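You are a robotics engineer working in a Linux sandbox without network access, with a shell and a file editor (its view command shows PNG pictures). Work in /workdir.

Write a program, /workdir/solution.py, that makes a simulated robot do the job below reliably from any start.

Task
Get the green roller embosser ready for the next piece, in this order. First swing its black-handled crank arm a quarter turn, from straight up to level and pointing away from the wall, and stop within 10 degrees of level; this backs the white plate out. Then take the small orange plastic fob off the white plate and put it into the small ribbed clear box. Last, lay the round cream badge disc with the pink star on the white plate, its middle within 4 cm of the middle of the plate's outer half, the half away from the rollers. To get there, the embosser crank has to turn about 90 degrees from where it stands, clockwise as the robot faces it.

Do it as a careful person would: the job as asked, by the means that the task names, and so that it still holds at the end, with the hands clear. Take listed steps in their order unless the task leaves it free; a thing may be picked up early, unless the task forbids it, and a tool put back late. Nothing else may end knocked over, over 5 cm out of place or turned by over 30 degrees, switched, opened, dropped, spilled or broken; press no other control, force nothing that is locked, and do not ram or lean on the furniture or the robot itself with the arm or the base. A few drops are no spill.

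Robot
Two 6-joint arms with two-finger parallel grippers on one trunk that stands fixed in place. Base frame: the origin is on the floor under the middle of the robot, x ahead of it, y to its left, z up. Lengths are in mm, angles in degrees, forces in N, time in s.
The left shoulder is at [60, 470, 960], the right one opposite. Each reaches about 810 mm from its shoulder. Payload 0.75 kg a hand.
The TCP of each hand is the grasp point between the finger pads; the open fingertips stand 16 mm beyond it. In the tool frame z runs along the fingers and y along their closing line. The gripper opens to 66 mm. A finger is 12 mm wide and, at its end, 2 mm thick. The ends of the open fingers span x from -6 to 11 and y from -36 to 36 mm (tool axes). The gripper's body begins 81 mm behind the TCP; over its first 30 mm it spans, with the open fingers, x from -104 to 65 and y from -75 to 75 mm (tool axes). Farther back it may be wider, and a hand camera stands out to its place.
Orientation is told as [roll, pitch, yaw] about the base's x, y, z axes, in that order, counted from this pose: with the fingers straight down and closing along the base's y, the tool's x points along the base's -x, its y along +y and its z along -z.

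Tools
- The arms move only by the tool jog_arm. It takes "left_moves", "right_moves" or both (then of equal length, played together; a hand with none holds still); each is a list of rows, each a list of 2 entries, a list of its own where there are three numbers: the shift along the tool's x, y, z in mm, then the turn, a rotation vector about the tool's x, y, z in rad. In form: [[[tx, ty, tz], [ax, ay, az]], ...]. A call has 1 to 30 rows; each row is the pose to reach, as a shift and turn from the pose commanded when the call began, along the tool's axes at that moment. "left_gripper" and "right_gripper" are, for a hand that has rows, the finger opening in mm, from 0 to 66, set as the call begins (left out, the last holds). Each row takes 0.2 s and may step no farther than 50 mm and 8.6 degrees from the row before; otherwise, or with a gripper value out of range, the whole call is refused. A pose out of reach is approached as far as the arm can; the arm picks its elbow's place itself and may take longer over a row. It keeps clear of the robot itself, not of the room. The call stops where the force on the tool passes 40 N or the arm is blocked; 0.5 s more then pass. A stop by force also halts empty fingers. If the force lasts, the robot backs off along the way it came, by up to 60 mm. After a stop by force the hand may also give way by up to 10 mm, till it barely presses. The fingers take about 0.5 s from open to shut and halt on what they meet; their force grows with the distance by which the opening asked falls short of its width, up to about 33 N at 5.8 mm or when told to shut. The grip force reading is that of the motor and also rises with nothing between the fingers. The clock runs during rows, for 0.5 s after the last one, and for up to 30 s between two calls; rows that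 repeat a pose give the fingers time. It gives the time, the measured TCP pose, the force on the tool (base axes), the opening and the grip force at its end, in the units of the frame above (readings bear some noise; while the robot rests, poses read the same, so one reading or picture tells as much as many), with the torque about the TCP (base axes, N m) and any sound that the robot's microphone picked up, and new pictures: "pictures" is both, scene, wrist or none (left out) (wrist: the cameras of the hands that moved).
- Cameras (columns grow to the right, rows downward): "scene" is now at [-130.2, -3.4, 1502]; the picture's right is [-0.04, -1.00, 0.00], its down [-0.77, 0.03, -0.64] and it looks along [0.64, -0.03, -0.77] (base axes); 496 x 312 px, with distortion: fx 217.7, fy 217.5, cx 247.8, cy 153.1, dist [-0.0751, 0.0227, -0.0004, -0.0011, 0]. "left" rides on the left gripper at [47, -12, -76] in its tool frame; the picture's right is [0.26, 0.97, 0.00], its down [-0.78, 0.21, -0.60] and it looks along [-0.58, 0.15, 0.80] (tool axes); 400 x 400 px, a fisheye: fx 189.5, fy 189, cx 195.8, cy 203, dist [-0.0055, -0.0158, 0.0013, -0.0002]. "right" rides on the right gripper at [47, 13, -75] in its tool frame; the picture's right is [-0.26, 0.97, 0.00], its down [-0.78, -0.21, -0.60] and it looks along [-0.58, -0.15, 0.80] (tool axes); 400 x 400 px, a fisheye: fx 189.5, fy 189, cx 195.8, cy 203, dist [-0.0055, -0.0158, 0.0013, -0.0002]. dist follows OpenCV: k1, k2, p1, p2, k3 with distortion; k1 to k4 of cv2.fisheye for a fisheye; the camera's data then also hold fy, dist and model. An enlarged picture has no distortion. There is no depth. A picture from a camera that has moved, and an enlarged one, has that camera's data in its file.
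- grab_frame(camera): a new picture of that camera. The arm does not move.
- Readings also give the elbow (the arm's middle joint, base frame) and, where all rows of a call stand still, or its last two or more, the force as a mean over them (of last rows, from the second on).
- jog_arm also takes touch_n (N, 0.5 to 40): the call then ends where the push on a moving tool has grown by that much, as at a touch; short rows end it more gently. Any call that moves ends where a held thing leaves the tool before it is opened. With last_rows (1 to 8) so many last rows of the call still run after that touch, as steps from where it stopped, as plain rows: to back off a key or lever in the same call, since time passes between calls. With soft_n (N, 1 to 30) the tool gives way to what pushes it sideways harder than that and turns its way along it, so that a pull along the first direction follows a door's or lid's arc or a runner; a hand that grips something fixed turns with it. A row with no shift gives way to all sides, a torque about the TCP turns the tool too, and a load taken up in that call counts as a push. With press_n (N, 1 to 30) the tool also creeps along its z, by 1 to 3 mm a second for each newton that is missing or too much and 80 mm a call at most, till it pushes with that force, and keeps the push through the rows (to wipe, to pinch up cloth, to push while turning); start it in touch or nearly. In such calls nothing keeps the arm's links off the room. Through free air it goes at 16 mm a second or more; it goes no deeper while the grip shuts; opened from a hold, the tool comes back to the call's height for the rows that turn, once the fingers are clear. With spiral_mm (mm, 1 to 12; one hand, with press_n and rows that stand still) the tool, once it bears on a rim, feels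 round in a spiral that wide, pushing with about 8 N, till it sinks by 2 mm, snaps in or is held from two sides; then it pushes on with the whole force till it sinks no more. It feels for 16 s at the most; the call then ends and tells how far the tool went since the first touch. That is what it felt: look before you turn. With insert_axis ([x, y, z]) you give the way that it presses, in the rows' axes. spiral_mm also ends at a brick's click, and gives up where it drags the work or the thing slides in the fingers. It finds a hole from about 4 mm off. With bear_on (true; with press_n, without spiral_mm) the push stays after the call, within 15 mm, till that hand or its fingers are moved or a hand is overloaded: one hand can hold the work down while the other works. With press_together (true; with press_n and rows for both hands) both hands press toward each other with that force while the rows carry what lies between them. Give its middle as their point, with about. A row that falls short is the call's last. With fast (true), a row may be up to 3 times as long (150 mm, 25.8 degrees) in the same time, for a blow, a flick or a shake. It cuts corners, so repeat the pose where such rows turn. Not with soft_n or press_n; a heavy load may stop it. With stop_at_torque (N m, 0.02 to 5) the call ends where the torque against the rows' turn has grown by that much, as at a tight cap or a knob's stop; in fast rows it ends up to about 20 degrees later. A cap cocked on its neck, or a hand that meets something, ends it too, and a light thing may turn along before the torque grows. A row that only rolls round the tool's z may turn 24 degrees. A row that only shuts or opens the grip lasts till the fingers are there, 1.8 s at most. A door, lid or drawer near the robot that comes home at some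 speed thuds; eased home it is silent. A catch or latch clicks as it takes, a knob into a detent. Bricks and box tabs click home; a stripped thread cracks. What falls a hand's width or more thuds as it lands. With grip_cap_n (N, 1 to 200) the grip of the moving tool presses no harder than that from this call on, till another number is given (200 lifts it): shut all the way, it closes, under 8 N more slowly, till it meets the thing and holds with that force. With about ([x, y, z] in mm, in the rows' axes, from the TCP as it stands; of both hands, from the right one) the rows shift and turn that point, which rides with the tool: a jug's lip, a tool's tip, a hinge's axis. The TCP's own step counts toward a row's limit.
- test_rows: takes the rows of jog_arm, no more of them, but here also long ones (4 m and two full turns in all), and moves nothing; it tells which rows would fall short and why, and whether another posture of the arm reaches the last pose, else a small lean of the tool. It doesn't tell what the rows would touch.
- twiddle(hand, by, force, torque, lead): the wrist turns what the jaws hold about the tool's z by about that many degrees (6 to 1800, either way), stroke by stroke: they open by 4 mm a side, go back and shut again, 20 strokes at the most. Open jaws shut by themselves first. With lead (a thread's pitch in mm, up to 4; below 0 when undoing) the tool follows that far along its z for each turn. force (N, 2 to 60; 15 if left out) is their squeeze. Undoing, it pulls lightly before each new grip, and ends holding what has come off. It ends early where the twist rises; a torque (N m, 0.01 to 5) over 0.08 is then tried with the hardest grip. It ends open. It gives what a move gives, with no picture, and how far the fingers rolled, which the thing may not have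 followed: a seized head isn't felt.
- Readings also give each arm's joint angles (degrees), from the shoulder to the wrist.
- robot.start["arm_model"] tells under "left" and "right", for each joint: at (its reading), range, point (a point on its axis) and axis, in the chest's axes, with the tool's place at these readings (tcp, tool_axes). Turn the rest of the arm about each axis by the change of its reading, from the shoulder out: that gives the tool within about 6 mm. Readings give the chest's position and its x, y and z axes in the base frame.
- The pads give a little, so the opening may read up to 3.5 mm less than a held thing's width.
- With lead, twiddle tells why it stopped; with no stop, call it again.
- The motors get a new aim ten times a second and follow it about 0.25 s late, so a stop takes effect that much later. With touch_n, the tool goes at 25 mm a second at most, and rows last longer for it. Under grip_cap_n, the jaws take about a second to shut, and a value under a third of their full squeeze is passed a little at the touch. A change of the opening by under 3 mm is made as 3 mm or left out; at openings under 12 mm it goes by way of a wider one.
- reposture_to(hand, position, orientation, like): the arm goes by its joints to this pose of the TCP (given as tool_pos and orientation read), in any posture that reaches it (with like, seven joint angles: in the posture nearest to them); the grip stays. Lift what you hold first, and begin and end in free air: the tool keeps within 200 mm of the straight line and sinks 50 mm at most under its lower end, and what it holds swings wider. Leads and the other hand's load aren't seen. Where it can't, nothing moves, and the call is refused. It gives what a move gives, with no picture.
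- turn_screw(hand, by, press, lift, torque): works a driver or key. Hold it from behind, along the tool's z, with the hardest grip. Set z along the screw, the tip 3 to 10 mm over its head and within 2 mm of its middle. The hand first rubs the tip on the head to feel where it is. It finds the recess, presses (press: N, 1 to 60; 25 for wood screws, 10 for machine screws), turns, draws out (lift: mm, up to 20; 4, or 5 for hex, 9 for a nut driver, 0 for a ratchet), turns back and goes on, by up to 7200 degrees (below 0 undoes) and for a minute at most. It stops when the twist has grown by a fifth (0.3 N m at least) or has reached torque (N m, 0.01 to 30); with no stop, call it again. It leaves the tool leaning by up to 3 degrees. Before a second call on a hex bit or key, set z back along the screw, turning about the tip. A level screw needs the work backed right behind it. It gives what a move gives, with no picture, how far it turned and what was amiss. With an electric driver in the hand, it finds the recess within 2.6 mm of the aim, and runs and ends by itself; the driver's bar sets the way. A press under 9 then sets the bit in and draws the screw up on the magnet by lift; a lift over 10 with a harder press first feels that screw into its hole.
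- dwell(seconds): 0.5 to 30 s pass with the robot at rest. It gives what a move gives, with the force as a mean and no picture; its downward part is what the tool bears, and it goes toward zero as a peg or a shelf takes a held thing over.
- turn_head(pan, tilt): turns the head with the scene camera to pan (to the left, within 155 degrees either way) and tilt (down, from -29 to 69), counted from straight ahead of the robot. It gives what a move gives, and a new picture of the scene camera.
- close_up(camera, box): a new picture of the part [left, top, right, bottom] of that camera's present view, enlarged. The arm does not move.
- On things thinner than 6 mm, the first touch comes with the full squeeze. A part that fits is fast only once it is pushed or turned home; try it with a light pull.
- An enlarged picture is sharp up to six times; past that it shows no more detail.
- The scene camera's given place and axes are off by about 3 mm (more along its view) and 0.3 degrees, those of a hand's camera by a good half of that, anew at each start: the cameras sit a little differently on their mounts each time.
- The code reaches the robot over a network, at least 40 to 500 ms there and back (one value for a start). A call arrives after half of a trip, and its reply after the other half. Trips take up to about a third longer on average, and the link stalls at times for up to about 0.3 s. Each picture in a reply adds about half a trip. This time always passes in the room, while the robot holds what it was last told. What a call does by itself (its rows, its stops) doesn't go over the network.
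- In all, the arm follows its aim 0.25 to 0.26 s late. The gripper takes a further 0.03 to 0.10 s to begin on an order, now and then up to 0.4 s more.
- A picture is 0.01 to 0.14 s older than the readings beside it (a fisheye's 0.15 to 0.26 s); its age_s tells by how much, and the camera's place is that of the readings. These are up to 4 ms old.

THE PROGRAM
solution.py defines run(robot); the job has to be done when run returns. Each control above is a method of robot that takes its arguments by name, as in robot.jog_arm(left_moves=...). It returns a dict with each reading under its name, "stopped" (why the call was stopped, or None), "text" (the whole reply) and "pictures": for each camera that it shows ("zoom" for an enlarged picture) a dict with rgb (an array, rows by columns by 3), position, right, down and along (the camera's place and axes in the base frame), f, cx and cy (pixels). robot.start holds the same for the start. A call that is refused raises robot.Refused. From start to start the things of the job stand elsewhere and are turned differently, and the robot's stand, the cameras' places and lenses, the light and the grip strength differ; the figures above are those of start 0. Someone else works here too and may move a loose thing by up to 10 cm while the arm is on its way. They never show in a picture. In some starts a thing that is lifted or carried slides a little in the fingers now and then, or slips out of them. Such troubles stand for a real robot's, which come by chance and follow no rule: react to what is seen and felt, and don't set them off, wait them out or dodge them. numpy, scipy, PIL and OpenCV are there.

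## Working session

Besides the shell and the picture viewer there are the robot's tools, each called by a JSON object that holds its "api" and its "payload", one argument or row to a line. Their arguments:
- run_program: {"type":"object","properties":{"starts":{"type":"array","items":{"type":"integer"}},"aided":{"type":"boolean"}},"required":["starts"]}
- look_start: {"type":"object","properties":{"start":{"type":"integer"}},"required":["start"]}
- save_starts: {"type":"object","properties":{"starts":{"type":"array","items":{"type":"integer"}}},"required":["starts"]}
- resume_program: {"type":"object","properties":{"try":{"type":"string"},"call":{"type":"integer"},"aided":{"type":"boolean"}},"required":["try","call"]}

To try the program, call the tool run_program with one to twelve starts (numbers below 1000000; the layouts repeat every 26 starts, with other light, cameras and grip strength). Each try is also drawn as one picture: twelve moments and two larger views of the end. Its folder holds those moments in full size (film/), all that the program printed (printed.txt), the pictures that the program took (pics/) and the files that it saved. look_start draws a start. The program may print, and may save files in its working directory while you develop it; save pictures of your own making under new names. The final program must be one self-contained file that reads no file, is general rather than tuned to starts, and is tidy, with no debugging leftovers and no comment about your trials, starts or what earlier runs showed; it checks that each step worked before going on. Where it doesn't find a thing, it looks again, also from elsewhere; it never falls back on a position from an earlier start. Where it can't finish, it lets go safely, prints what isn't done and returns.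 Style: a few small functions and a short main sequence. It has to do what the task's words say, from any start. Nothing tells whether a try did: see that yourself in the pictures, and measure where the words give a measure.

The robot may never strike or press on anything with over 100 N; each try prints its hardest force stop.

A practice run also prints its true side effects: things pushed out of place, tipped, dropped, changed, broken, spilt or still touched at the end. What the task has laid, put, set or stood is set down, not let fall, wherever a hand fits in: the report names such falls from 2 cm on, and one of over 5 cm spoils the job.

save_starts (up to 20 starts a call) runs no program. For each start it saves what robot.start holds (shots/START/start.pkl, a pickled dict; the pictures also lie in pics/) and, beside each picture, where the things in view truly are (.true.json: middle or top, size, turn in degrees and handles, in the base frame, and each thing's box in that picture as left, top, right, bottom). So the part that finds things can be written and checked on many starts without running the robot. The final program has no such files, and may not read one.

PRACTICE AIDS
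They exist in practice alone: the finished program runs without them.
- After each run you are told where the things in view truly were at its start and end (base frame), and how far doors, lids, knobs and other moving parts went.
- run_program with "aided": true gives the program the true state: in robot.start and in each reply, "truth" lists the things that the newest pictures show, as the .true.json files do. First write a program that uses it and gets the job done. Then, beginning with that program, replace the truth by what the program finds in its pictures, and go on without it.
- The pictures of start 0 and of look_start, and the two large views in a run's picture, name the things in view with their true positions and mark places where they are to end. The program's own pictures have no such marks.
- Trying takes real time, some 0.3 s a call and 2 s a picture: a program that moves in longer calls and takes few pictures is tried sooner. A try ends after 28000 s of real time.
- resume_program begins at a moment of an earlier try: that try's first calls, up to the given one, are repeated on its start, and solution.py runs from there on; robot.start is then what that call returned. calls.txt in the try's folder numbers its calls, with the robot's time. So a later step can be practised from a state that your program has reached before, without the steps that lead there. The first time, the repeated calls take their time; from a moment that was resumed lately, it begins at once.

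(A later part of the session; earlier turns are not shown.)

View /workdir/dev/m0.png

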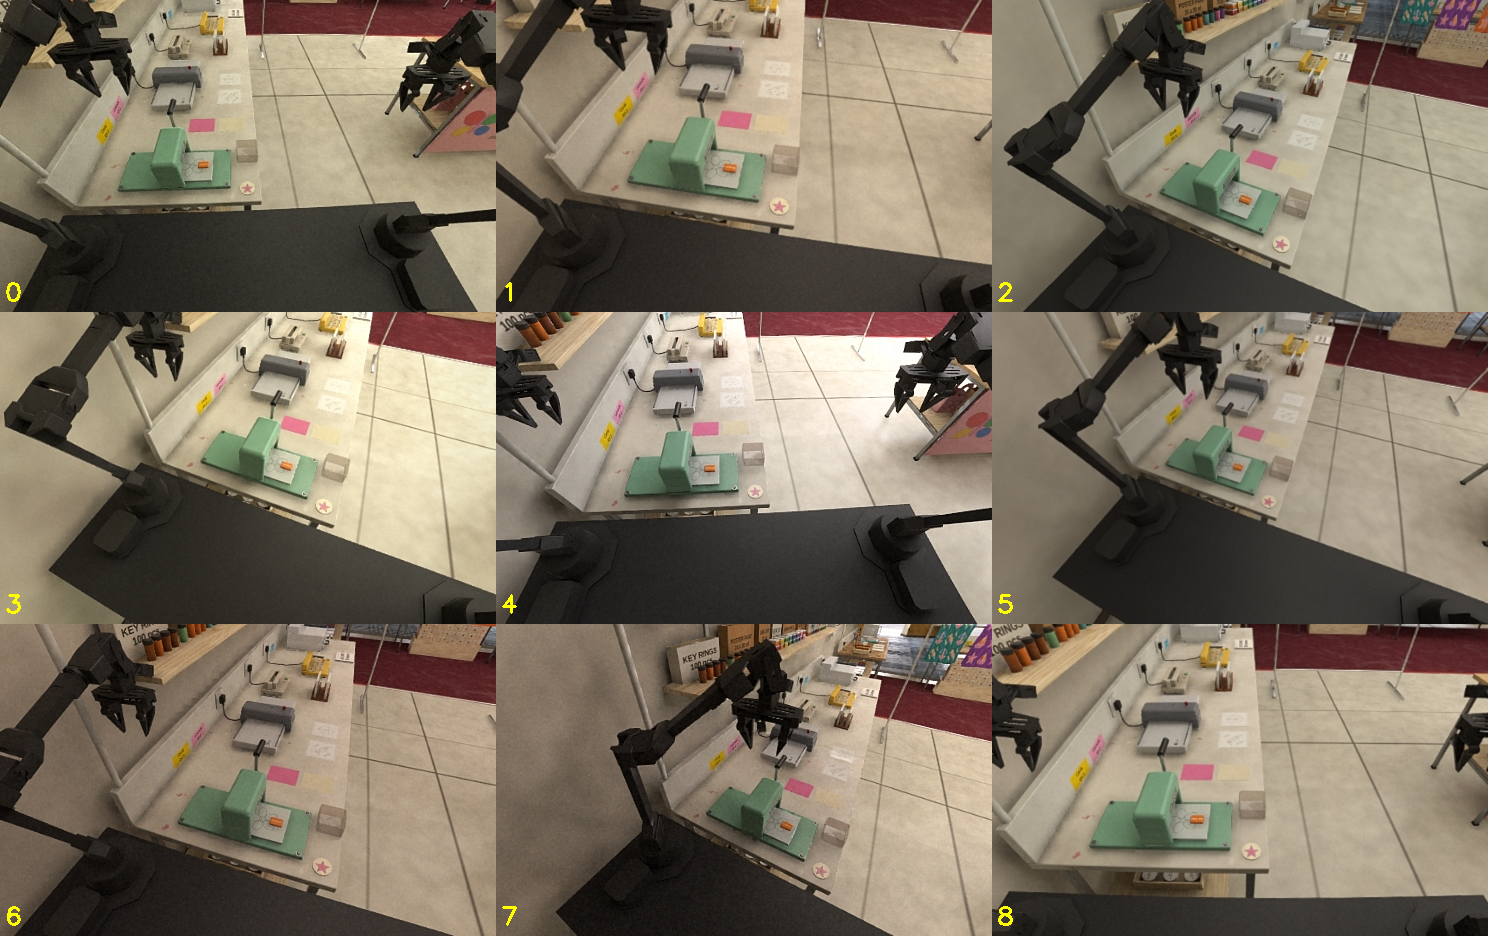

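```bash
cd /workdir; cat > dev/summ.py <<'E'
import pickle, json, numpy as np
for s in range(40):
    d=pickle.load(open(f'shots/{s}/start.pkl','rb'))
    T={}
    for c in ['scene','left','right']:
        for t in json.load(open(f'shots/{s}/pics/000_{c}.true.json'))['things']:
            T.setdefault(t['name'],t)
    c=T['embosser crank']; p=np.array(c['pivot'])
    def rel(n):
        if n not in T: return None
        return (np.array(T[n]['centre'])-[p[0],p[1],0]).astype(int).tolist(), T[n]['yaw']
    print(s,'L',np.round(d['left_tool_pos']).astype(int).tolist(),'head',d['head pan, tilt'],'piv',p.astype(int).tolist(),c['axis'][:2],c['now'],rel('prepaid fob'),rel('ribbed clear box'),rel('printed badge front'))
E
python3 dev/summ.py
```

```text
0 L [303, 289, 1227] head [-2.6, 50.1] piv [460, 250, 925] [-1.0, 0.0] 180.0 ([-90, -105, 835], -90.0) ([-20, -275, 825], -90.0) ([-180, -270, 802], -90.0)
1 L [297, 295, 1227] head [9.9, 49.1] piv [460, 250, 925] [-1.0, 0.0] 180.0 ([-90, -105, 835], -90.0) ([-20, -275, 825], -90.0) ([-180, -270, 802], -90.0)
2 L [260, 383, 1228] head [25.1, 40.6] piv [460, 350, 925] [-1.0, 0.0] 180.0 ([-90, -105, 835], -90.0) ([-20, -275, 825], -90.0) ([-180, -270, 802], -90.0)
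3 L [300, 470, 1158] head [22.9, 53.4] piv [460, 200, 925] [-1.0, 0.0] 180.0 ([-90, -105, 835], -90.0) ([-20, -275, 825], -90.0) ([-180, -270, 802], -90.0)
4 L [300, 470, 1158] head [-3.0, 52.3] piv [460, 200, 925] [-1.0, 0.0] 180.0 ([-90, -105, 835], -90.0) ([-20, -275, 825], -90.0) ([-180, -270, 802], -90.0)
5 L [271, 318, 1227] head [21.9, 50.3] piv [460, 350, 925] [-1.0, 0.0] 180.0 ([-90, -105, 835], -90.0) ([-20, -275, 825], -90.0) ([-180, -270, 802], -90.0)
6 L [300, 470, 1158] head [18.6, 43.8] piv [460, 200, 925] [-1.0, 0.0] 180.0 ([-90, -105, 835], -90.0) ([-20, -275, 825], -90.0) ([-180, -270, 802], -90.0)
7 L [274, 225, 1227] head [29.7, 41.7] piv [460, 250, 925] [-1.0, 0.0] 180.0 ([-90, -105, 835], -90.0) ([-20, -275, 825], -90.0) ([-180, -270, 802], -90.0)
8 L [300, 470, 1158] head [0.7, 42.5] piv [510, 250, 925] [-1.0, 0.0] 180.0 ([-90, -105, 835], -90.0) ([-20, -275, 825], -90.0) ([-180, -270, 802], -90.0)
9 L [284, 308, 1227] head [28.1, 39.3] piv [510, 300, 925] [-1.0, 0.0] 180.0 ([-90, -105, 835], -90.0) ([-20, -275, 825], -90.0) ([-180, -270, 802], -90.0)
10 L [300, 469, 1160] head [18.3, 52.6] piv [460, 200, 925] [-1.0, 0.0] 180.0 ([-90, -105, 835], -90.0) ([-20, -275, 825], -90.0) ([-180, -270, 802], -90.0)
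11 L [301, 469, 1158] head [6.6, 40.7] piv [460, 200, 925] [-1.0, 0.0] 180.0 ([-90, -105, 835], -90.0) ([-20, -275, 825], -90.0) ([-180, -270, 802], -90.0)
12 L [300, 292, 1227] head [8.0, 46.7] piv [460, 250, 925] [-1.0, 0.0] 180.0 ([-90, -105, 835], -90.0) ([-20, -275, 825], -90.0) ([-180, -270, 802], -90.0)
13 L [299, 292, 1227] head [3.6, 47.9] piv [510, 350, 925] [-1.0, 0.0] 180.0 ([-90, -105, 835], -90.0) ([-20, -275, 825], -90.0) ([-180, -270, 802], -90.0)
14 L [267, 233, 1226] head [-4.5, 47.3] piv [460, 300, 925] [-1.0, 0.0] 180.0 ([-90, -105, 835], -90.0) ([-20, -275, 825], -90.0) ([-180, -270, 802], -90.0)
15 L [270, 320, 1227] head [22.8, 46.1] piv [460, 300, 925] [-1.0, 0.0] 180.0 ([-90, -105, 835], -90.0) ([-20, -275, 825], -90.0) ([-180, -270, 802], -90.0)
16 L [274, 317, 1228] head [14.9, 50.0] piv [460, 300, 925] [-1.0, 0.0] 180.0 ([-90, -105, 835], -90.0) ([-20, -275, 825], -90.0) ([-180, -270, 802], -90.0)
17 L [304, 288, 1227] head [6.3, 40.1] piv [510, 350, 925] [-1.0, 0.0] 180.0 ([-90, -105, 835], -90.0) ([-20, -275, 825], -90.0) ([-180, -270, 802], -90.0)
18 L [301, 292, 1227] head [7.0, 44.8] piv [460, 300, 925] [-1.0, 0.0] 180.0 ([-90, -105, 835], -90.0) ([-20, -275, 825], -90.0) ([-180, -270, 802], -90.0)
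19 L [292, 301, 1227] head [13.2, 47.2] piv [460, 300, 925] [-1.0, 0.0] 180.0 ([-90, -105, 835], -90.0) ([-20, -275, 825], -90.0) ([-180, -270, 802], -90.0)
20 L [302, 290, 1227] head [4.6, 49.7] piv [460, 300, 925] [-1.0, 0.0] 180.0 ([-90, -105, 835], -90.0) ([-20, -275, 825], -90.0) ([-180, -270, 802], -90.0)
21 L [300, 470, 1158] head [-6.0, 44.6] piv [460, 200, 925] [-1.0, 0.0] 180.0 ([-90, -105, 835], -90.0) ([-20, -275, 825], -90.0) ([-180, -270, 802], -90.0)
22 L [301, 329, 1227] head [5.7, 51.2] piv [460, 350, 925] [-1.0, 0.0] 180.0 ([-90, -105, 835], -90.0) ([-20, -275, 825], -90.0) ([-180, -270, 802], -90.0)
23 L [300, 469, 1158] head [24.0, 45.0] piv [460, 200, 925] [-1.0, 0.0] 180.0 ([-90, -105, 835], -90.0) ([-20, -275, 825], -90.0) ([-180, -270, 802], -90.0)
24 L [300, 470, 1159] head [13.0, 41.9] piv [460, 200, 925] [-1.0, 0.0] 180.0 ([-90, -105, 835], -90.0) ([-20, -275, 825], -90.0) ([-180, -270, 802], -90.0)
25 L [275, 316, 1227] head [-1.1, 42.3] piv [460, 350, 925] [-1.0, 0.0] 180.0 ([-90, -105, 835], -90.0) ([-20, -275, 825], -90.0) ([-180, -270, 802], -90.0)
26 L [259, 242, 1227] head [7.4, 49.3] piv [460, 250, 925] [-1.0, 0.0] 180.0 ([-90, -105, 835], -90.0) ([-20, -275, 825], -90.0) ([-180, -270, 802], -90.0)
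27 L [260, 240, 1227] head [17.3, 42.1] piv [460, 250, 925] [-1.0, 0.0] 180.0 ([-90, -105, 835], -90.0) ([-20, -275, 825], -90.0) ([-180, -270, 802], -90.0)
28 L [265, 324, 1227] head [24.9, 50.4] piv [460, 350, 925] [-1.0, 0.0] 180.0 ([-90, -105, 835], -90.0) ([-20, -275, 825], -90.0) ([-180, -270, 802], -90.0)
29 L [301, 470, 1158] head [19.9, 49.3] piv [460, 200, 925] [-1.0, 0.0] 180.0 ([-90, -105, 835], -90.0) ([-20, -275, 825], -90.0) ([-180, -270, 802], -90.0)
30 L [300, 470, 1158] head [18.2, 52.0] piv [460, 200, 925] [-1.0, 0.0] 180.0 ([-90, -105, 835], -90.0) ([-20, -275, 825], -90.0) ([-180, -270, 802], -90.0)
31 L [260, 328, 1227] head [1.5, 51.6] piv [460, 350, 925] [-1.0, 0.0] 180.0 ([-90, -105, 835], -90.0) ([-20, -275, 825], -90.0) ([-180, -270, 802], -90.0)
32 L [300, 470, 1158] head [13.7, 46.4] piv [460, 200, 925] [-1.0, 0.0] 180.0 ([-90, -105, 835], -90.0) ([-20, -275, 825], -90.0) ([-180, -270, 802], -90.0)
33 L [268, 232, 1227] head [24.9, 48.6] piv [460, 250, 925] [-1.0, 0.0] 180.0 ([-90, -105, 835], -90.0) ([-20, -275, 825], -90.0) ([-180, -270, 802], -90.0)
34 L [300, 470, 1158] head [20.9, 42.6] piv [510, 250, 925] [-1.0, 0.0] 180.0 ([-90, -105, 835], -90.0) ([-20, -275, 825], -90.0) ([-180, -270, 802], -90.0)
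35 L [304, 288, 1227] head [-4.1, 47.4] piv [510, 300, 925] [-1.0, 0.0] 180.0 ([-90, -105, 835], -90.0) ([-20, -275, 825], -90.0) ([-180, -270, 802], -90.0)
36 L [300, 469, 1160] head [-1.6, 49.9] piv [460, 200, 925] [-1.0, 0.0] 180.0 ([-90, -105, 835], -90.0) ([-20, -275, 825], -90.0) ([-180, -270, 802], -90.0)
37 L [300, 469, 1158] head [4.5, 45.4] piv [460, 200, 925] [-1.0, 0.0] 180.0 ([-90, -105, 835], -90.0) ([-20, -275, 825], -90.0) ([-180, -270, 802], -90.0)
38 L [301, 470, 1158] head [2.2, 51.9] piv [460, 250, 925] [-1.0, 0.0] 180.0 ([-90, -105, 835], -90.0) ([-20, -275, 825], -90.0) ([-180, -270, 802], -90.0)
39 L [280, 311, 1227] head [27.5, 44.2] piv [510, 350, 925] [-1.0, 0.0] 180.0 ([-90, -105, 835], -90.0) ([-20, -275, 825], -90.0) ([-180, -270, 802], -90.0)
```

```bash
cd /workdir; cat > solution.py <<'E'
import numpy as np
def run(robot):
    r = robot.close_up(camera="scene", box=[110, 85, 275, 205])
    print(r["text"]); print({k:(v if k!='rgb' else v.shape) for k,v in r["pictures"]["zoom"].items()})
    r = robot.close_up(camera="scene", box=[185, 130, 270, 205])
    print(r["text"]); print({k:(v if k!='rgb' else v.shape) for k,v in r["pictures"]["zoom"].items()})
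    r = robot.close_up(camera="scene", box=[140, 85, 210, 150])
    r = robot.close_up(camera="left", box=[50, 55, 260, 250])
    print(r["text"]); print({k:(v if k!='rgb' else v.shape) for k,v in r["pictures"]["zoom"].items()})
    r = robot.close_up(camera="left", box=[55, 60, 165, 170])
    r = robot.close_up(camera="left", box=[120, 150, 210, 240])
    print(robot.start.get("truth"))
    print([m for m in dir(robot) if not m.startswith('_')])
E
```

```text
(no output)
```

{"api": "run_program", "payload": {
  "starts": [0],
  "aided": true
}}

```text
start 0: the program ran to its end; ended at 1 s after 6 calls; force stops 0; side effects: none; picture: runs/004_start0/film.png
truly, at the start (base frame, mm): embosser crank middle [501.0, 250.0, 977.0], turned to 180.0 degrees (shut 0.0, open 720.0); prepaid fob middle [370.0, 145.0, 835.0], turned -90.0 degrees; ribbed clear box middle [440.0, -25.0, 825.0], turned -90.0 degrees; printed badge front middle [280.0, -20.0, 802.0], turned -90.0 degrees; embosser platen top top [370.0, 195.0, 831.0], turned 0.0 degrees; embosser roller middle [370.0, 250.0, 853.0], turned to 143.2 degrees (shut 0.0, open 360.0); embosser platen middle [370.0, 195.0, 826.0], slid to 55.0 (shut 0.0, open 220.0)
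truly, at the end (base frame, mm): embosser crank middle [501.0, 250.0, 977.0], turned to 180.0 degrees (shut 0.0, open 720.0); prepaid fob middle [370.0, 145.0, 835.0], turned -90.0 degrees; ribbed clear box middle [440.0, -25.0, 825.0], turned -90.0 degrees; printed badge front middle [280.0, -20.0, 802.0], turned -90.0 degrees; embosser platen top top [370.0, 195.0, 831.0], turned 0.0 degrees; embosser roller middle [370.0, 250.0, 853.0], turned to 143.2 degrees (shut 0.0, open 360.0); embosser platen middle [370.0, 195.0, 826.0], slid to 55.0 (shut 0.0, open 220.0)
truly, parts that move: embosser crank turns from 0 (shut) to 720 (open) degrees: 180 at the start, 180 to 180 on the way, 180 at the end; embosser roller turns from 0 (shut) to 360 (open) degrees: 143.2 at the start, 143.2 to 143.2 on the way, 143.2 at the end; embosser platen slides from 0 (shut) to 220 (open) mm: 55 at the start, 55 to 55 on the way, 55 at the end
2.51 times; it has an f, cx and cy of its own
{'position': array([-130.2,   -3.4, 1502. ]), 'right': array([-0.0448, -0.999 ,  0.    ]), 'down': array([-0.7665,  0.0344, -0.6413]), 'along': array([ 0.6407, -0.0288, -0.7673]), 'f': 547.2, 'cx': 392.1, 'cy': 176.7, 'age_s': 0.054, 'rgb': (312, 496, 3)}
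4.11 times; it has an f, cx and cy of its own
{'position': array([-130.2,   -3.4, 1502. ]), 'right': array([-0.0448, -0.999 ,  0.    ]), 'down': array([-0.7665,  0.0344, -0.6413]), 'along': array([ 0.6407, -0.0288, -0.7673]), 'f': 895.0, 'cx': 332.3, 'cy': 95.7, 'age_s': 0.031, 'rgb': (312, 496, 3)}
0.81 times; it has an f, cx and cy of its own
{'position': array([ 256.6,  275.6, 1301.4]), 'right': array([-0.2552,  0.9668,  0.0045]), 'down': array([0.7794, 0.203 , 0.5927]), 'along': array([ 0.5722,  0.1548, -0.8053]), 'f': 153.2, 'cx': 328.5, 'cy': 328.5, 'age_s': 0.196, 'rgb': (400, 400, 3)}
[{'name': 'embosser crank', 'centre': [501.0, 250.0, 977.0], 'handles': [[525.0, 250.0, 1000.0]], 'moves': 'turns', 'axis': [-1.0, 0.0, 0.0], 'pivot': [460.0, 250.0, 925.0], 'now': 180.0, 'shut_open': [0.0, 720.0]}, {'name': 'prepaid fob', 'centre': [370.0, 145.0, 835.0], 'size': [42.0, 30.0, 9.0], 'yaw': -90.0, 'tilt': 0, 'foot_top_z': [831.0, 840.0]}, {'name': 'ribbed clear box', 'centre': [440.0, -25.0, 825.0], 'size': [85.0, 85.0, 50.0], 'yaw': -90.0, 'tilt': 0, 'foot_top_z': [800.0, 850.0]}, {'name': 'printed badge front', 'centre': [280.0, -20.0, 802.0], 'size': [58.0, 58.0, 4.0], 'yaw': -90.0, 'tilt': 0, 'foot_top_z': [800.0, 804.0]}, {'name': 'embosser platen top', 'top': [370.0, 195.0, 831.0], 'size': [128.0, 160.0], 'yaw': 0.0}, {'name': 'embosser roller', 'centre': [370.0, 250.0, 853.0], 'moves': 'turns', 'axis': [1.0, 0.0, 0.0], 'pivot': [370.0, 250.0, 853.0], 'now': 143.2, 'shut_open': [0.0, 360.0]}, {'name': 'embosser platen', 'centre': [370.0, 195.0, 826.0], 'moves': 'slides', 'axis': [0.0, 1.0, 0.0], 'now': 55.0, 'shut_open': [0.0, 220.0]}]
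['Refused', 'start']
```

```bash
cd /workdir; ls -R runs/004_start0 | head -40; cat runs/004_start0/calls.txt; python3 -c "
import cv2,glob,numpy as np
fs=sorted(glob.glob('runs/004_start0/pics/*zoom*.png'))
print(fs)
ims=[cv2.imread(f) for f in fs]
a=np.hstack(ims[:3]); b=np.hstack(ims[3:6]); b=np.pad(b,((0,0),(0,a.shape[1]-b.shape[1]),(0,0)))
cv2.imwrite('dev/a.png',np.vstack([a,b]))
"
```

```text
runs/004_start0:
calls.txt
film
film.png
pics
printed.txt
solution.py

runs/004_start0/film:
00_0s.png
01_0s.png
02_0s.png
03_0s.png
04_0s.png
05_0s.png
06_1s.png
07_1s.png
08_1s.png
09_1s.png
10_1s.png
11_1s.png

runs/004_start0/pics:
000_left.json
000_left.png
000_right.json
000_right.png
000_scene.json
000_scene.png
001_zoom.json
001_zoom.png
002_zoom.json
002_zoom.png
003_zoom.json
003_zoom.png
004_zoom.json
004_zoom.png
005_zoom.json
005_zoom.png
006_zoom.json
1 0.1 s close_up
2 0.2 s close_up
3 0.3 s close_up
4 0.4 s close_up
5 0.5 s close_up
6 0.6 s close_up
['runs/004_start0/pics/001_zoom.png', 'runs/004_start0/pics/002_zoom.png', 'runs/004_start0/pics/003_zoom.png', 'runs/004_start0/pics/004_zoom.png', 'runs/004_start0/pics/005_zoom.png', 'runs/004_start0/pics/006_zoom.png']
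```

View /workdir/dev/a.png

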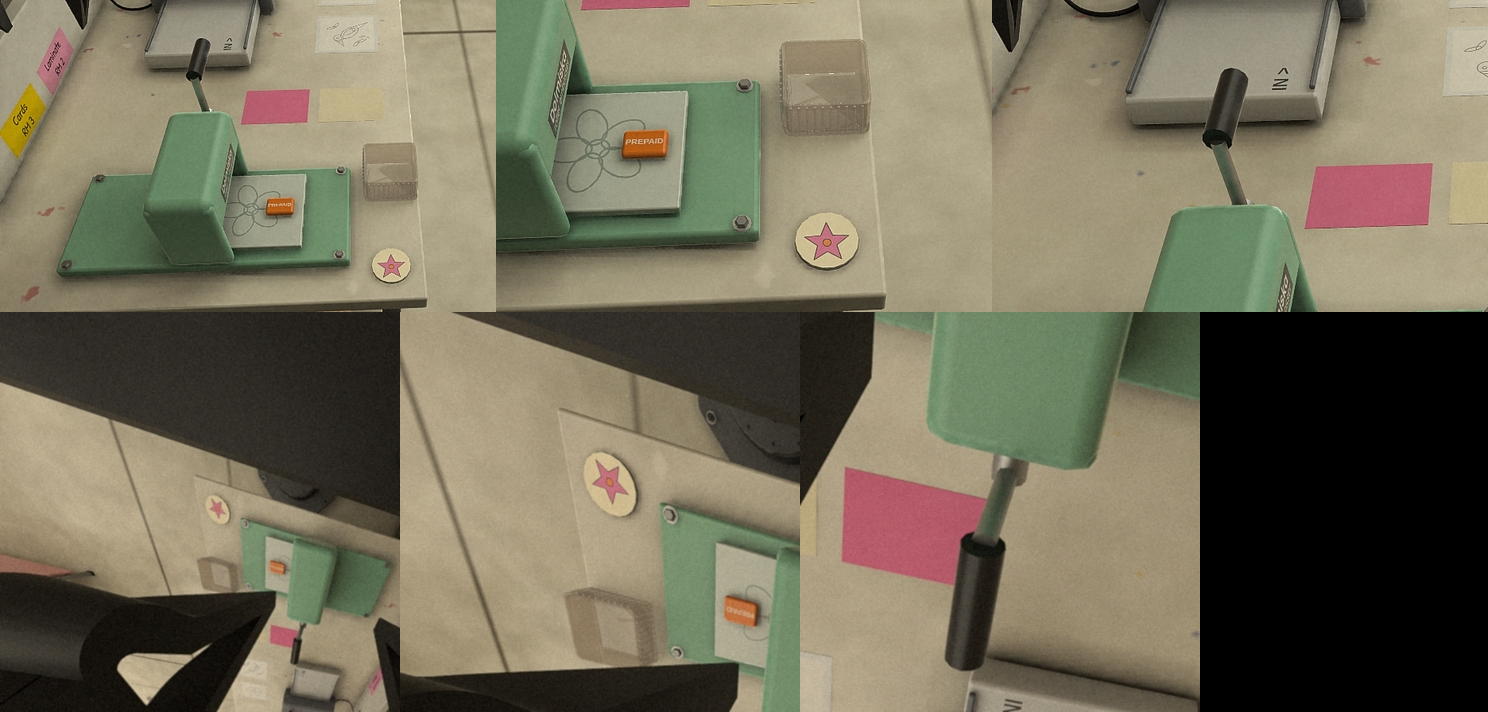

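View /workdir/runs/004_start0/film.png

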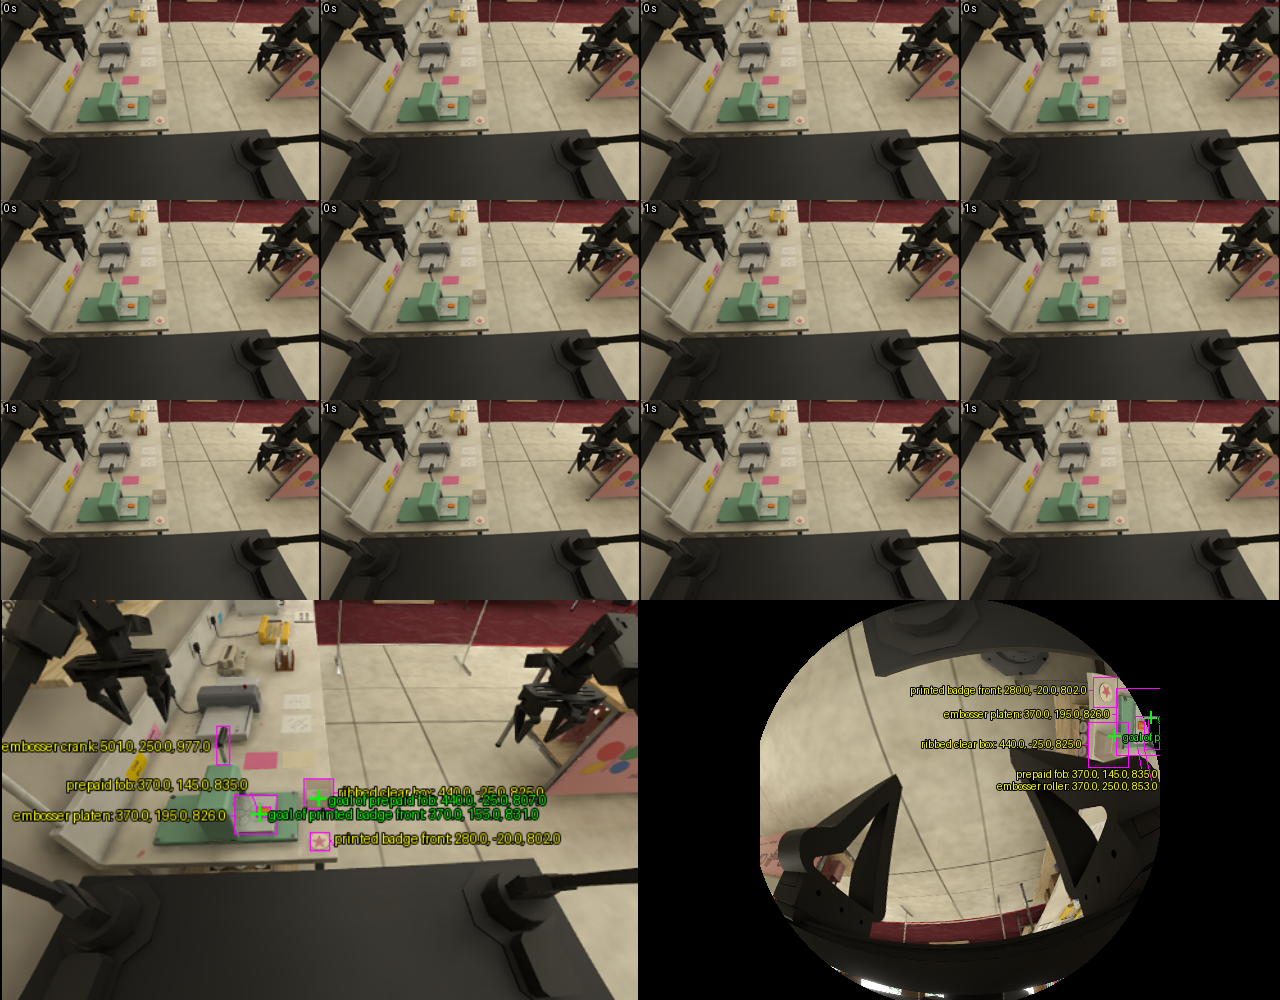

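```bash
cd /workdir; cat > dev/lib0.py <<'E'
import numpy as np, pickle, cv2
from scipy.spatial.transform import Rotation as Rot
R0 = np.diag([-1.0, 1.0, -1.0])
LOG = []
def rpy(a): return Rot.from_euler("xyz", a, degrees=True).as_matrix() @ R0
def to_rpy(R): return Rot.from_matrix(R @ R0).as_euler("xyz", degrees=True)
def tool(heading, lean=0.0, lean_to=None):
    """fingers down, looking towards heading; tips leaning towards lean_to"""
    R = Rot.from_euler("z", heading, degrees=True).as_matrix() @ R0
    a = np.radians(heading if lean_to is None else lean_to)
    return Rot.from_rotvec(np.radians(lean) * np.array([np.sin(a), -np.cos(a), 0])).as_matrix() @ R
class Arm:
    def __init__(s, robot, side):
        s.robot, s.side = robot, side
        s.read(robot.start); s.cp, s.cR = s.p.copy(), s.R.copy()
    def read(s, r):
        s.r = r
        s.p = np.array(r[s.side + "_tool_pos"]); s.R = rpy(r[s.side + "_orientation"])
        s.w = r[s.side + "_width"]; s.f = np.array(r[s.side + "_ft_force"]); s.q = r[s.side + "_joint angles"]
    def rows(s, p, R, step=40, hold=0):
        d = s.cR.T @ (np.array(p, float) - s.cp); w = Rot.from_matrix(s.cR.T @ R).as_rotvec()
        n = int(max(1, np.ceil(np.linalg.norm(d) / step), np.ceil(np.degrees(np.linalg.norm(w)) / 8)))
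        return [[(d * k / n).tolist(), (w * k / n).tolist()] for k in list(range(1, n + 1)) + [n] * hold]
    def go(s, p, R, step=40, hold=2, grip=None, tag="", **kw):
        a = {s.side + "_moves": s.rows(p, R, step, hold)}
        if grip is not None: a[s.side + "_gripper"] = grip
        r = s.robot.jog_arm(**a, **kw)
        s.read(r); s.cp, s.cR = np.array(p, float), R
        print(f"{tag} t={r['t']} cmd {np.round(s.cp,1)} err {np.round(s.p - s.cp,1)} rot {np.round(np.degrees(Rot.from_matrix(s.R @ R.T).as_rotvec()),1)} f {s.f} w {s.w} q {s.q} stop {r['stopped']}")
        return r
    def snap(s, tag, zoom=None):
        r = s.robot.grab_frame(camera=s.side)
        LOG.append(dict(tag=tag, side=s.side, p=s.p, R=s.R, q=s.q, w=s.w, cp=s.cp, cR=s.cR, pic=r["pictures"][s.side]))
        return r["pictures"][s.side]
def zoom(robot, cam, box, tag):
    r = robot.close_up(camera=cam, box=[int(v) for v in box])
    LOG.append(dict(tag=tag, side="zoom_" + cam, pic=r["pictures"]["zoom"]))
    return r["pictures"]["zoom"]
def save(robot):
    pickle.dump(dict(log=LOG, truth=robot.start.get("truth"), start=robot.start), open("log.pkl", "wb"))
def truth(r, name):
    return next(t for t in r["truth"] if t["name"] == name)
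def px(pic, P):
    v = (np.atleast_2d(P) - pic["position"]) @ np.array([pic["right"], pic["down"], pic["along"]]).T
    return v[:, :2] / v[:, 2:] * pic["f"] + [pic["cx"], pic["cy"]]
E
cat > dev/e1.py <<'E'
def run(robot):
    L = Arm(robot, "left")
    piv = np.array(truth(robot.start, "embosser crank")["pivot"]); o = np.array([piv[0], piv[1], 0])
    r = robot.turn_head(pan=15, tilt=50); print(r["text"]); sc = r["pictures"]["scene"]
    LOG.append(dict(tag="scene", side="scene", pic=sc))
    def zs(P, h, tag):
        u = px(sc, P)[0]; zoom(robot, "scene", [u[0]-h*1.59, u[1]-h, u[0]+h*1.59, u[1]+h], tag)
    zs(o + [-90, -40, 850], 55, "emb")
    L.snap("start")
    poses = [([-150, -120, 1120], tool(0)), ([-90, -130, 1050], tool(0)), ([-90, -130, 1050], tool(-45)), ([-90, -130, 1050], tool(-90)),
             ([-90, -130, 1050], tool(45)), ([-90, -140, 960], tool(0)), ([-90, -150, 900], tool(0)),
             ([-180, -270, 950], tool(0)), ([-180, -270, 880], tool(0)), ([-180, -270, 840], tool(0)),  ([-180, -270, 880], tool(-60)), ([-180, -270, 950], tool(-60)),
             ([-20, -275, 930], tool(-50, 20)), ([-20, -200, 1050], tool(-30, 25)), ([60, 0, 1080], tool(0, 25)), ([-100, 100, 1120], tool(0, 0))]
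    for i, (p, R) in enumerate(poses):
        L.go(o + p, R, tag=f"p{i}")
        L.snap(f"p{i}")
        if i in (1, 3, 4, 9, 14): zs(L.p + [0, 0, 60], 50, f"hand{i}")
    save(robot)
E
cat dev/lib0.py dev/e1.py > solution.py
```

```text
(no output)
```

{"api": "run_program", "payload": {
  "starts": [0,2,9],
  "aided": true
}}

```text
start 0: the program ran to its end; ended at 36 s after 40 calls; force stops 0; side effects: none; picture: runs/005_start0/film.png
truly, at the start (base frame, mm): embosser crank middle [501.0, 250.0, 977.0], turned to 180.0 degrees (shut 0.0, open 720.0); prepaid fob middle [370.0, 145.0, 835.0], turned -90.0 degrees; ribbed clear box middle [440.0, -25.0, 825.0], turned -90.0 degrees; printed badge front middle [280.0, -20.0, 802.0], turned -90.0 degrees; embosser platen top top [370.0, 195.0, 831.0], turned 0.0 degrees; embosser roller middle [370.0, 250.0, 853.0], turned to 143.2 degrees (shut 0.0, open 360.0); embosser platen middle [370.0, 195.0, 826.0], slid to 55.0 (shut 0.0, open 220.0)
truly, at the end (base frame, mm): embosser crank middle [501.0, 250.0, 977.0], turned to 180.0 degrees (shut 0.0, open 720.0); prepaid fob middle [370.0, 145.0, 835.0], turned -90.0 degrees; ribbed clear box middle [467.0, -12.0, 825.0], turned -90.0 degrees; printed badge front middle [280.0, -20.0, 802.0], turned -90.0 degrees; embosser platen top top [370.0, 195.0, 831.0], turned 0.0 degrees; embosser roller middle [370.0, 250.0, 853.0], turned to 143.2 degrees (shut 0.0, open 360.0); glitter shaker middle [510.0, 584.0, 1278.0], turned 8.0 degrees; embosser platen middle [370.0, 195.0, 826.0], slid to 55.0 (shut 0.0, open 220.0); glitter shaker middle [553.0, 584.0, 1278.0], turned 0.0 degrees; glitter shaker middle [598.0, 584.0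, 1278.0], turned 3.0 degrees; glitter shaker middle [641.0, 584.0, 1278.0], turned 13.0 degrees; taped case of key rings middle [570.0, 655.0, 1310.0], turned 0.0 degrees; glitter shaker middle [699.0, 582.0, 1278.0], turned 12.0 degrees; greeting card middle [630.0, 180.0, 800.0], turned 0.0 degrees
truly, parts that move: embosser crank turns from 0 (shut) to 720 (open) degrees: 180 at the start, 180 to 180 on the way, 180 at the end; embosser roller turns from 0 (shut) to 360 (open) degrees: 143.2 at the start, 143.2 to 143.2 on the way, 143.2 at the end; embosser platen slides from 0 (shut) to 220 (open) mm: 55 at the start, 55 to 55 on the way, 55 at the end
]]
head pan, tilt: [15.0, 49.9]
p0 t=3.5 cmd [ 310.  130. 1120.] err [-3.3  3.9  0.8] rot [ 0.3 -0.  -0.2] f [-11.   15.7 -11.2] w 65.9 q [53.8, 13.9, 0.0, 59.9, -0.1, 106.5, 53.5] stop None
p1 t=5.4 cmd [ 370.  120. 1050.] err [-2.   1.2  6.8] rot [-0.2 -0.4 -0.1] f [ 0.  -0.7  5.5] w 65.9 q [48.6, 21.8, 0.0, 60.6, -0.1, 97.2, 48.5] stop None
p2 t=7.8 cmd [ 370.  120. 1050.] err [-0.8  0.6  1.2] rot [0.1 0.  0.2] f [-14.   14.9  -9.9] w 65.9 q [48.5, 22.4, 0.0, 60.6, -0.1, 97.1, 3.7] stop None
p3 t=10.1 cmd [ 370.  120. 1050.] err [0.1 0.2 1.2] rot [ 0.  -0.2  0.2] f [-2.1  2.9  0.5] w 65.9 q [48.5, 22.4, 0.0, 60.6, -0.2, 96.9, -41.4] stop None
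p4 t=14.7 cmd [ 370.  120. 1050.] err [-0.4 -0.2  0.5] rot [ 0.1 -0.1 -0.2] f [-0.5  1.   2.5] w 65.9 q [48.6, 22.5, 0.0, 60.7, -0.1, 96.9, 93.3] stop None
p5 t=17.1 cmd [370. 110. 960.] err [1.2 0.5 5. ] rot [-0.3 -0.3  0.3] f [ 1.6 -1.8  6.9] w 65.9 q [49.1, 24.2, 0.0, 74.3, 0.0, 81.1, 49.4] stop None
p6 t=18.6 cmd [370. 100. 900.] err [ 3.1 -0.6  5.6] rot [-0.3 -0.3 -0.1] f [ 1.9 -2.2  6.6] w 65.9 q [49.8, 28.9, 0.0, 78.2, 0.0, 72.4, 49.7] stop None
p7 t=20.4 cmd [280. -20. 950.] err [2.4 1.5 0. ] rot [0. 0. 0.] f [-11.7  25.5  -5.8] w 65.9 q [65.5, 39.6, 0.0, 51.1, 0.0, 89.4, 65.5] stop None
p8 t=21.9 cmd [280. -20. 880.] err [1.8 0.1 5.8] rot [-0.3 -0.4 -0. ] f [ 1.4 -4.6  6. ] w 65.9 q [65.7, 41.2, 0.0, 60.5, -0.3, 77.9, 65.7] stop None
p9 t=23.2 cmd [280. -20. 840.] err [ 1.4 -0.6  4.3] rot [-0.2 -0.4 -0. ] f [ 1.5 -3.1  6.6] w 65.9 q [65.8, 44.0, 0.0, 63.6, -0.3, 72.1, 65.8] stop None
p10 t=26.0 cmd [280. -20. 880.] err [ -0.8   4.6 -21.5] rot [2.4 0.6 0.3] f [-0.7  2.7 -7.5] w 65.9 q [65.9, 44.0, 0.0, 60.7, -0.5, 77.8, 6.3] stop None
p11 t=27.5 cmd [280. -20. 950.] err [ -0.6   3.  -23. ] rot [2.5 0.7 0.4] f [ 1.   1.4 -9.5] w 65.9 q [65.9, 41.7, 0.0, 51.8, -0.5, 89.2, 6.2] stop None
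p12 t=29.6 cmd [440. -25. 930.] err [-2.5  1.1 -0.7] rot [0.7 0.2 0.1] f [-16.3  22.3  -3.1] w 65.9 q [53.0, 45.6, 0.0, 46.3, -1.4, 68.9, 3.3] stop None
p13 t=31.5 cmd [ 440.   50. 1050.] err [  1.2  -4.9 -18.1] rot [ 1.3  0.9 -0.1] f [ 16.4 -21.5   4. ] w 65.9 q [51.1, 28.9, 0.0, 57.0, -9.2, 72.4, 21.9] stop None
p14 t=33.8 cmd [ 520.  250. 1080.] err [  2.7  -3.7 -17.2] rot [ 0.8  2.  -0.2] f [ 5.1 -2.2 -4.6] w 65.9 q [30.4, 17.4, 0.0, 69.1, -12.4, 74.1, 31.4] stop None
p15 t=36.0 cmd [ 360.  350. 1120.] err [ 6.2 -2.2 -7.1] rot [ 0.2  0.8 -0.1] f [15.2 -6.7  7. ] w 65.9 q [21.7, -4.4, 0.0, 85.0, 0.1, 100.2, 21.5] stop None

start 2: the program ran to its end; ended at 36 s after 40 calls; force stops 0; side effects: none; picture: runs/005_start2/film.png
truly, at the start (base frame, mm): embosser crank middle [501.0, 350.0, 977.0], turned to 180.0 degrees (shut 0.0, open 720.0); prepaid fob middle [370.0, 245.0, 835.0], turned -90.0 degrees; ribbed clear box middle [440.0, 75.0, 825.0], turned -90.0 degrees; printed badge front middle [280.0, 80.0, 802.0], turned -90.0 degrees; embosser platen top top [370.0, 295.0, 831.0], turned 0.0 degrees; embosser platen middle [370.0, 295.0, 826.0], slid to 55.0 (shut 0.0, open 220.0)
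truly, at the end (base frame, mm): embosser crank middle [501.0, 350.0, 977.0], turned to 180.0 degrees (shut 0.0, open 720.0); prepaid fob middle [370.0, 245.0, 835.0], turned -90.0 degrees; ribbed clear box middle [440.0, 75.0, 825.0], turned -90.0 degrees; printed badge front middle [280.0, 80.0, 802.0], turned -90.0 degrees; embosser platen top top [370.0, 295.0, 831.0], turned 0.0 degrees; glitter shaker middle [510.0, 684.0, 1278.0], turned 8.0 degrees; embosser platen middle [370.0, 295.0, 826.0], slid to 55.0 (shut 0.0, open 220.0); glitter shaker middle [553.0, 684.0, 1278.0], turned 0.0 degrees; glitter shaker middle [598.0, 684.0, 1278.0], turned 3.0 degrees; glitter shaker middle [641.0, 684.0, 1278.0], turned 13.0 degrees; taped case of key rings middle [570.0, 755.0, 1310.0], turned 0.0 degrees; greeting card middle [630.0, 280.0, 800.0], turned 0.0 degrees
truly, parts that move: embosser crank turns from 0 (shut) to 720 (open) degrees: 180 at the start, 180 to 180 on the way, 180 at the end; embosser platen slides from 0 (shut) to 220 (open) mm: 55 at the start, 55 to 55 on the way, 55 at the end; embosser roller turns from 0 (shut) to 360 (open) degrees: 143.2 at the start, 143.2 to 143.2 on the way, 143.2 at the end
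 1.0]]
head pan, tilt: [15.1, 50.0]
p0 t=3.4 cmd [ 310.  230. 1120.] err [-1.6  4.2 -0.4] rot [ 0.6  0.5 -0.2] f [-8.1  9.7 -7.3] w 66.0 q [43.5, -1.7, 0.0, 80.6, 0.0, 101.8, 43.3] stop None
p1 t=5.1 cmd [ 370.  220. 1050.] err [-0.8 -2.   2.6] rot [-0.1 -0.2 -0. ] f [-1.6 -0.2  3.5] w 66.0 q [39.2, 7.5, 0.0, 82.0, 0.0, 90.3, 39.1] stop None
p2 t=7.5 cmd [ 370.  220. 1050.] err [ 0.4 -1.3  0.9] rot [ 0.  -0.1  0.3] f [ 1.2 -0.8  5.2] w 66.0 q [39.0, 7.7, 0.0, 82.1, -0.1, 90.2, -5.7] stop None
p3 t=9.7 cmd [ 370.  220. 1050.] err [ 0.3 -0.6 -0.8] rot [0.2 0.  0.5] f [-2.   1.5  1.4] w 66.0 q [39.0, 7.7, 0.0, 82.4, -0.2, 90.1, -50.6] stop None
p4 t=14.3 cmd [ 370.  220. 1050.] err [ 0.8 -0.1 -1.2] rot [ 0.4 -0.2 -0.1] f [-0.5  3.1 -0.6] w 66.0 q [39.0, 7.7, 0.0, 82.4, -0.3, 90.0, 83.8] stop None
p5 t=16.7 cmd [370. 210. 960.] err [1.6 0.6 2.4] rot [ 0.2 -0.2  0.5] f [ 1.5 -1.9  5.1] w 66.0 q [39.9, 11.1, 0.0, 94.5, -0.2, 74.4, 40.4] stop None
p6 t=18.2 cmd [370. 200. 900.] err [1.3 0.3 2.7] rot [ 0.1 -0.3  0.1] f [ 3.  -0.9  6.3] w 66.0 q [41.1, 16.1, 0.0, 99.4, -0.2, 64.3, 41.2] stop None
p7 t=20.0 cmd [280.  80. 950.] err [ 1.8  1.3 -2.1] rot [ 0.5 -0.2  0. ] f [-7.1 15.1 -3.2] w 66.0 q [60.4, 19.9, 0.0, 84.5, -0.4, 76.0, 60.5] stop None
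p8 t=21.5 cmd [280.  80. 880.] err [ 2.4 -0.2  2. ] rot [ 0.2 -0.4  0. ] f [ 1.4 -1.2  5.6] w 66.0 q [60.5, 24.2, 0.0, 90.9, -0.5, 64.8, 60.7] stop None
p9 t=22.8 cmd [280.  80. 840.] err [ 3.  -1.2  4.6] rot [ 0.2 -0.4  0. ] f [ 2.  -2.5  6.2] w 66.0 q [60.5, 27.7, 0.0, 93.1, -0.5, 59.2, 60.8] stop None
p10 t=25.6 cmd [280.  80. 880.] err [ -0.6   4.4 -16.9] rot [2.2 0.8 0.1] f [ 0.4 -2.5 -7.5] w 66.0 q [60.5, 26.3, 0.0, 91.4, -0.4, 64.7, 0.7] stop None
p11 t=27.0 cmd [280.  80. 950.] err [ -0.1   2.9 -19.3] rot [2.3 0.9 0.1] f [ 0.1 -0.7 -8.7] w 66.0 q [60.6, 21.8, 0.0, 85.0, -0.4, 75.7, 0.7] stop None
p12 t=29.1 cmd [440.  75. 930.] err [-2.6  2.6 -3.6] rot [ 0.7  0.2 -0.2] f [-11.8  12.3  -0.3] w 66.0 q [45.7, 27.4, 0.0, 78.9, 1.5, 54.5, -5.3] stop None
p13 t=31.0 cmd [ 440.  150. 1050.] err [  1.4  -2.3 -18.3] rot [ 1.7  1.7 -0.3] f [ 0.7 -2.  -8.1] w 66.0 q [42.3, 12.9, 0.0, 81.6, -5.8, 63.5, 13.3] stop None
p14 t=33.3 cmd [ 520.  350. 1080.] err [ -0.9  -2.3 -11.3] rot [ 0.2  1.2 -0.4] f [-6.8  1.5 -8. ] w 66.0 q [17.9, 7.4, 0.0, 82.2, -7.6, 67.8, 18.8] stop None
p15 t=35.4 cmd [ 360.  450. 1120.] err [ 4.4  0.9 -4.2] rot [-0.2  0.5 -0.1] f [13.  -2.3  6.3] w 66.0 q [3.5, -9.2, 0.0, 89.6, 0.2, 100.1, 3.4] stop None

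start 9: the program ran to its end; ended at 45 s after 40 calls; force stops 0; side effects: none; picture: runs/005_start9/film.png
truly, at the start (base frame, mm): embosser crank middle [551.0, 300.0, 977.0], turned to 180.0 degrees (shut 0.0, open 720.0); prepaid fob middle [420.0, 195.0, 835.0], turned -90.0 degrees; ribbed clear box middle [490.0, 25.0, 825.0], turned -90.0 degrees; printed badge front middle [330.0, 30.0, 802.0], turned -90.0 degrees; embosser platen top top [420.0, 245.0, 831.0], turned 0.0 degrees; embosser platen middle [420.0, 245.0, 826.0], slid to 55.0 (shut 0.0, open 220.0)
truly, at the end (base frame, mm): embosser crank middle [551.0, 300.0, 977.0], turned to 180.0 degrees (shut 0.0, open 720.0); prepaid fob middle [420.0, 195.0, 835.0], turned -90.0 degrees; ribbed clear box middle [490.0, 25.0, 825.0], turned -90.0 degrees; printed badge front middle [330.0, 30.0, 802.0], turned -90.0 degrees; embosser platen top top [420.0, 245.0, 831.0], turned 0.0 degrees; glitter shaker middle [560.0, 634.0, 1278.0], turned 8.0 degrees; embosser platen middle [420.0, 245.0, 826.0], slid to 55.0 (shut 0.0, open 220.0); glitter shaker middle [603.0, 634.0, 1278.0], turned 0.0 degrees; glitter shaker middle [648.0, 634.0, 1278.0], turned 3.0 degrees; glitter shaker middle [691.0, 634.0, 1278.0], turned 13.0 degrees; taped case of key rings middle [620.0, 705.0, 1310.0], turned 0.0 degrees; glitter shaker middle [749.0, 632.0, 1278.0], turned 12.0 degrees; greeting card middle [680.0, 230.0, 800.0], turned 0.0 degrees
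truly, parts that move: embosser crank turns from 0 (shut) to 720 (open) degrees: 180 at the start, 180 to 180 on the way, 180 at the end; embosser platen slides from 0 (shut) to 220 (open) mm: 55 at the start, 55 to 55 on the way, 55 at the end; embosser roller turns from 0 (shut) to 360 (open) degrees: 143.2 at the start, 143.2 to 143.2 on the way, 143.2 at the end
, tilt: [15.1, 50.1]
p0 t=4.3 cmd [ 360.  180. 1120.] err [-0.3  1.2  6.1] rot [ 0.1 -0.1  0. ] f [-6.   6.9 -4.5] w 66.1 q [44.0, 13.9, 0.0, 58.9, -0.1, 107.3, 43.9] stop None
p1 t=6.5 cmd [ 420.  170. 1050.] err [-2.  -0.4  5.3] rot [-0.2 -0.5  0.1] f [ 1.6 -1.8  6.9] w 66.1 q [40.0, 22.1, 0.0, 60.3, -0.1, 97.0, 40.1] stop None
p2 t=9.6 cmd [ 420.  170. 1050.] err [-0.8 -0.2  1.3] rot [0.  0.  0.1] f [-14.8  11.6  -9.1] w 66.1 q [39.9, 22.6, 0.0, 60.3, 0.0, 97.1, -5.1] stop None
p3 t=12.2 cmd [ 420.  170. 1050.] err [-1.  -0.5  0.7] rot [-0.   0.2  0.1] f [-1.2  0.8  3. ] w 66.1 q [39.9, 22.8, 0.0, 60.1, 0.1, 97.3, -50.1] stop None
p4 t=17.6 cmd [ 420.  170. 1050.] err [-0.5  0.7 -0.8] rot [ 0.2  0.5 -0.1] f [-3.6  4.8 -1.5] w 66.1 q [39.7, 22.9, 0.0, 60.2, 0.2, 97.4, 84.6] stop None
p5 t=20.6 cmd [420. 160. 960.] err [ 2.3 -0.9  5.1] rot [-0.3 -0.3  0.7] f [ 1.9 -1.7  7.1] w 66.1 q [40.6, 24.6, 0.0, 73.7, 0.0, 81.3, 41.3] stop None
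p6 t=22.5 cmd [420. 150. 900.] err [2.9 0.6 3.6] rot [-0.3 -0.4  0.3] f [ 3.1 -0.5  6.9] w 66.1 q [41.4, 28.7, 0.0, 79.0, 0.0, 71.9, 41.6] stop None
p7 t=24.9 cmd [330.  30. 950.] err [ 3.7 -0.5 -2.5] rot [ 0.3 -0.1  0.3] f [-12.   21.   -5.2] w 66.1 q [58.2, 34.8, 0.0, 59.9, -0.2, 85.4, 58.5] stop None
p8 t=26.8 cmd [330.  30. 880.] err [ 3.3 -0.8  2.1] rot [-0.1 -0.4  0.3] f [ 2.5 -3.3  5.8] w 66.1 q [58.3, 37.2, 0.0, 68.4, -0.2, 74.1, 58.6] stop None
p9 t=28.5 cmd [330.  30. 840.] err [ 2.  -0.7  3. ] rot [-0.2 -0.4  0.1] f [ 1.3 -3.6  5.1] w 66.1 q [58.4, 39.7, 0.0, 71.8, -0.2, 68.1, 58.5] stop None
p10 t=31.9 cmd [330.  30. 880.] err [ -1.2   5.1 -22.7] rot [2.5 1.2 0.4] f [ 0.9 -0.6 -8.1] w 66.1 q [58.4, 39.5, 0.0, 69.3, -0.3, 74.0, -1.1] stop None
p11 t=33.8 cmd [330.  30. 950.] err [  0.2   2.2 -19.4] rot [2.4 1.  0.4] f [ 1.  -2.1 -6.9] w 66.1 q [58.4, 36.4, 0.0, 60.5, -0.3, 85.8, -1.1] stop None
p12 t=36.3 cmd [490.  25. 930.] err [ 0.3 -2.1 -1.5] rot [ 0.4  0.2 -0.2] f [-9.   9.6  0.6] w 66.1 q [45.6, 45.1, 0.0, 47.3, 1.5, 68.2, -4.9] stop None
p13 t=38.6 cmd [ 490.  100. 1050.] err [  1.1  -3.  -21.3] rot [ 1.6  1.5 -0.4] f [ 19.6 -18.5   6.2] w 66.1 q [42.7, 28.4, 0.0, 58.3, -5.6, 71.1, 12.9] stop None
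p14 t=41.3 cmd [ 570.  300. 1080.] err [  0.1  -0.8 -18.4] rot [ 0.5  1.9 -0.4] f [-3.9  0.7 -8.6] w 66.1 q [21.7, 21.6, 0.0, 62.9, -8.9, 74.1, 22.0] stop None
p15 t=44.2 cmd [ 410.  400. 1120.] err [ 7.6 -3.9 -5.8] rot [-0.1  0.9 -0.2] f [17.1 -3.7  6.5] w 66.1 q [11.5, 2.7, 0.0, 76.2, 0.3, 102.0, 11.3] stop None
```

```bash
cd /workdir; cat > dev/show.py <<'E'
import pickle, sys, numpy as np, cv2
def mont(ims, cols, out, labels=None):
    h=max(i.shape[0] for i in ims); w=max(i.shape[1] for i in ims)
    rows=(len(ims)+cols-1)//cols
    M=np.zeros((rows*h,cols*w,3),np.uint8)
    for k,i in enumerate(ims):
        i=np.ascontiguousarray(i).copy()
        if labels: cv2.putText(i,str(labels[k]),(4,16),0,0.55,(255,255,0),1,cv2.LINE_AA)
        M[k//cols*h:k//cols*h+i.shape[0],k%cols*w:k%cols*w+i.shape[1]]=i
    cv2.imwrite(out,M[...,::-1])
if __name__=='__main__':
    d=pickle.load(open(sys.argv[1]+'/log.pkl','rb'))
    e=[x for x in d['log'] if x['side']==sys.argv[2]]
    if len(sys.argv)>4: e=e[eval('slice(%s)'%sys.argv[4])]
    mont([x['pic']['rgb'] for x in e],int(sys.argv[3]),'dev/a.png',[x['tag'] for x in e])
E
python3 dev/show.py runs/005_start0 left 4 1,17; cp dev/a.png dev/b.png; python3 dev/show.py runs/005_start0 zoom_scene 3
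```

```text
(no output)
```

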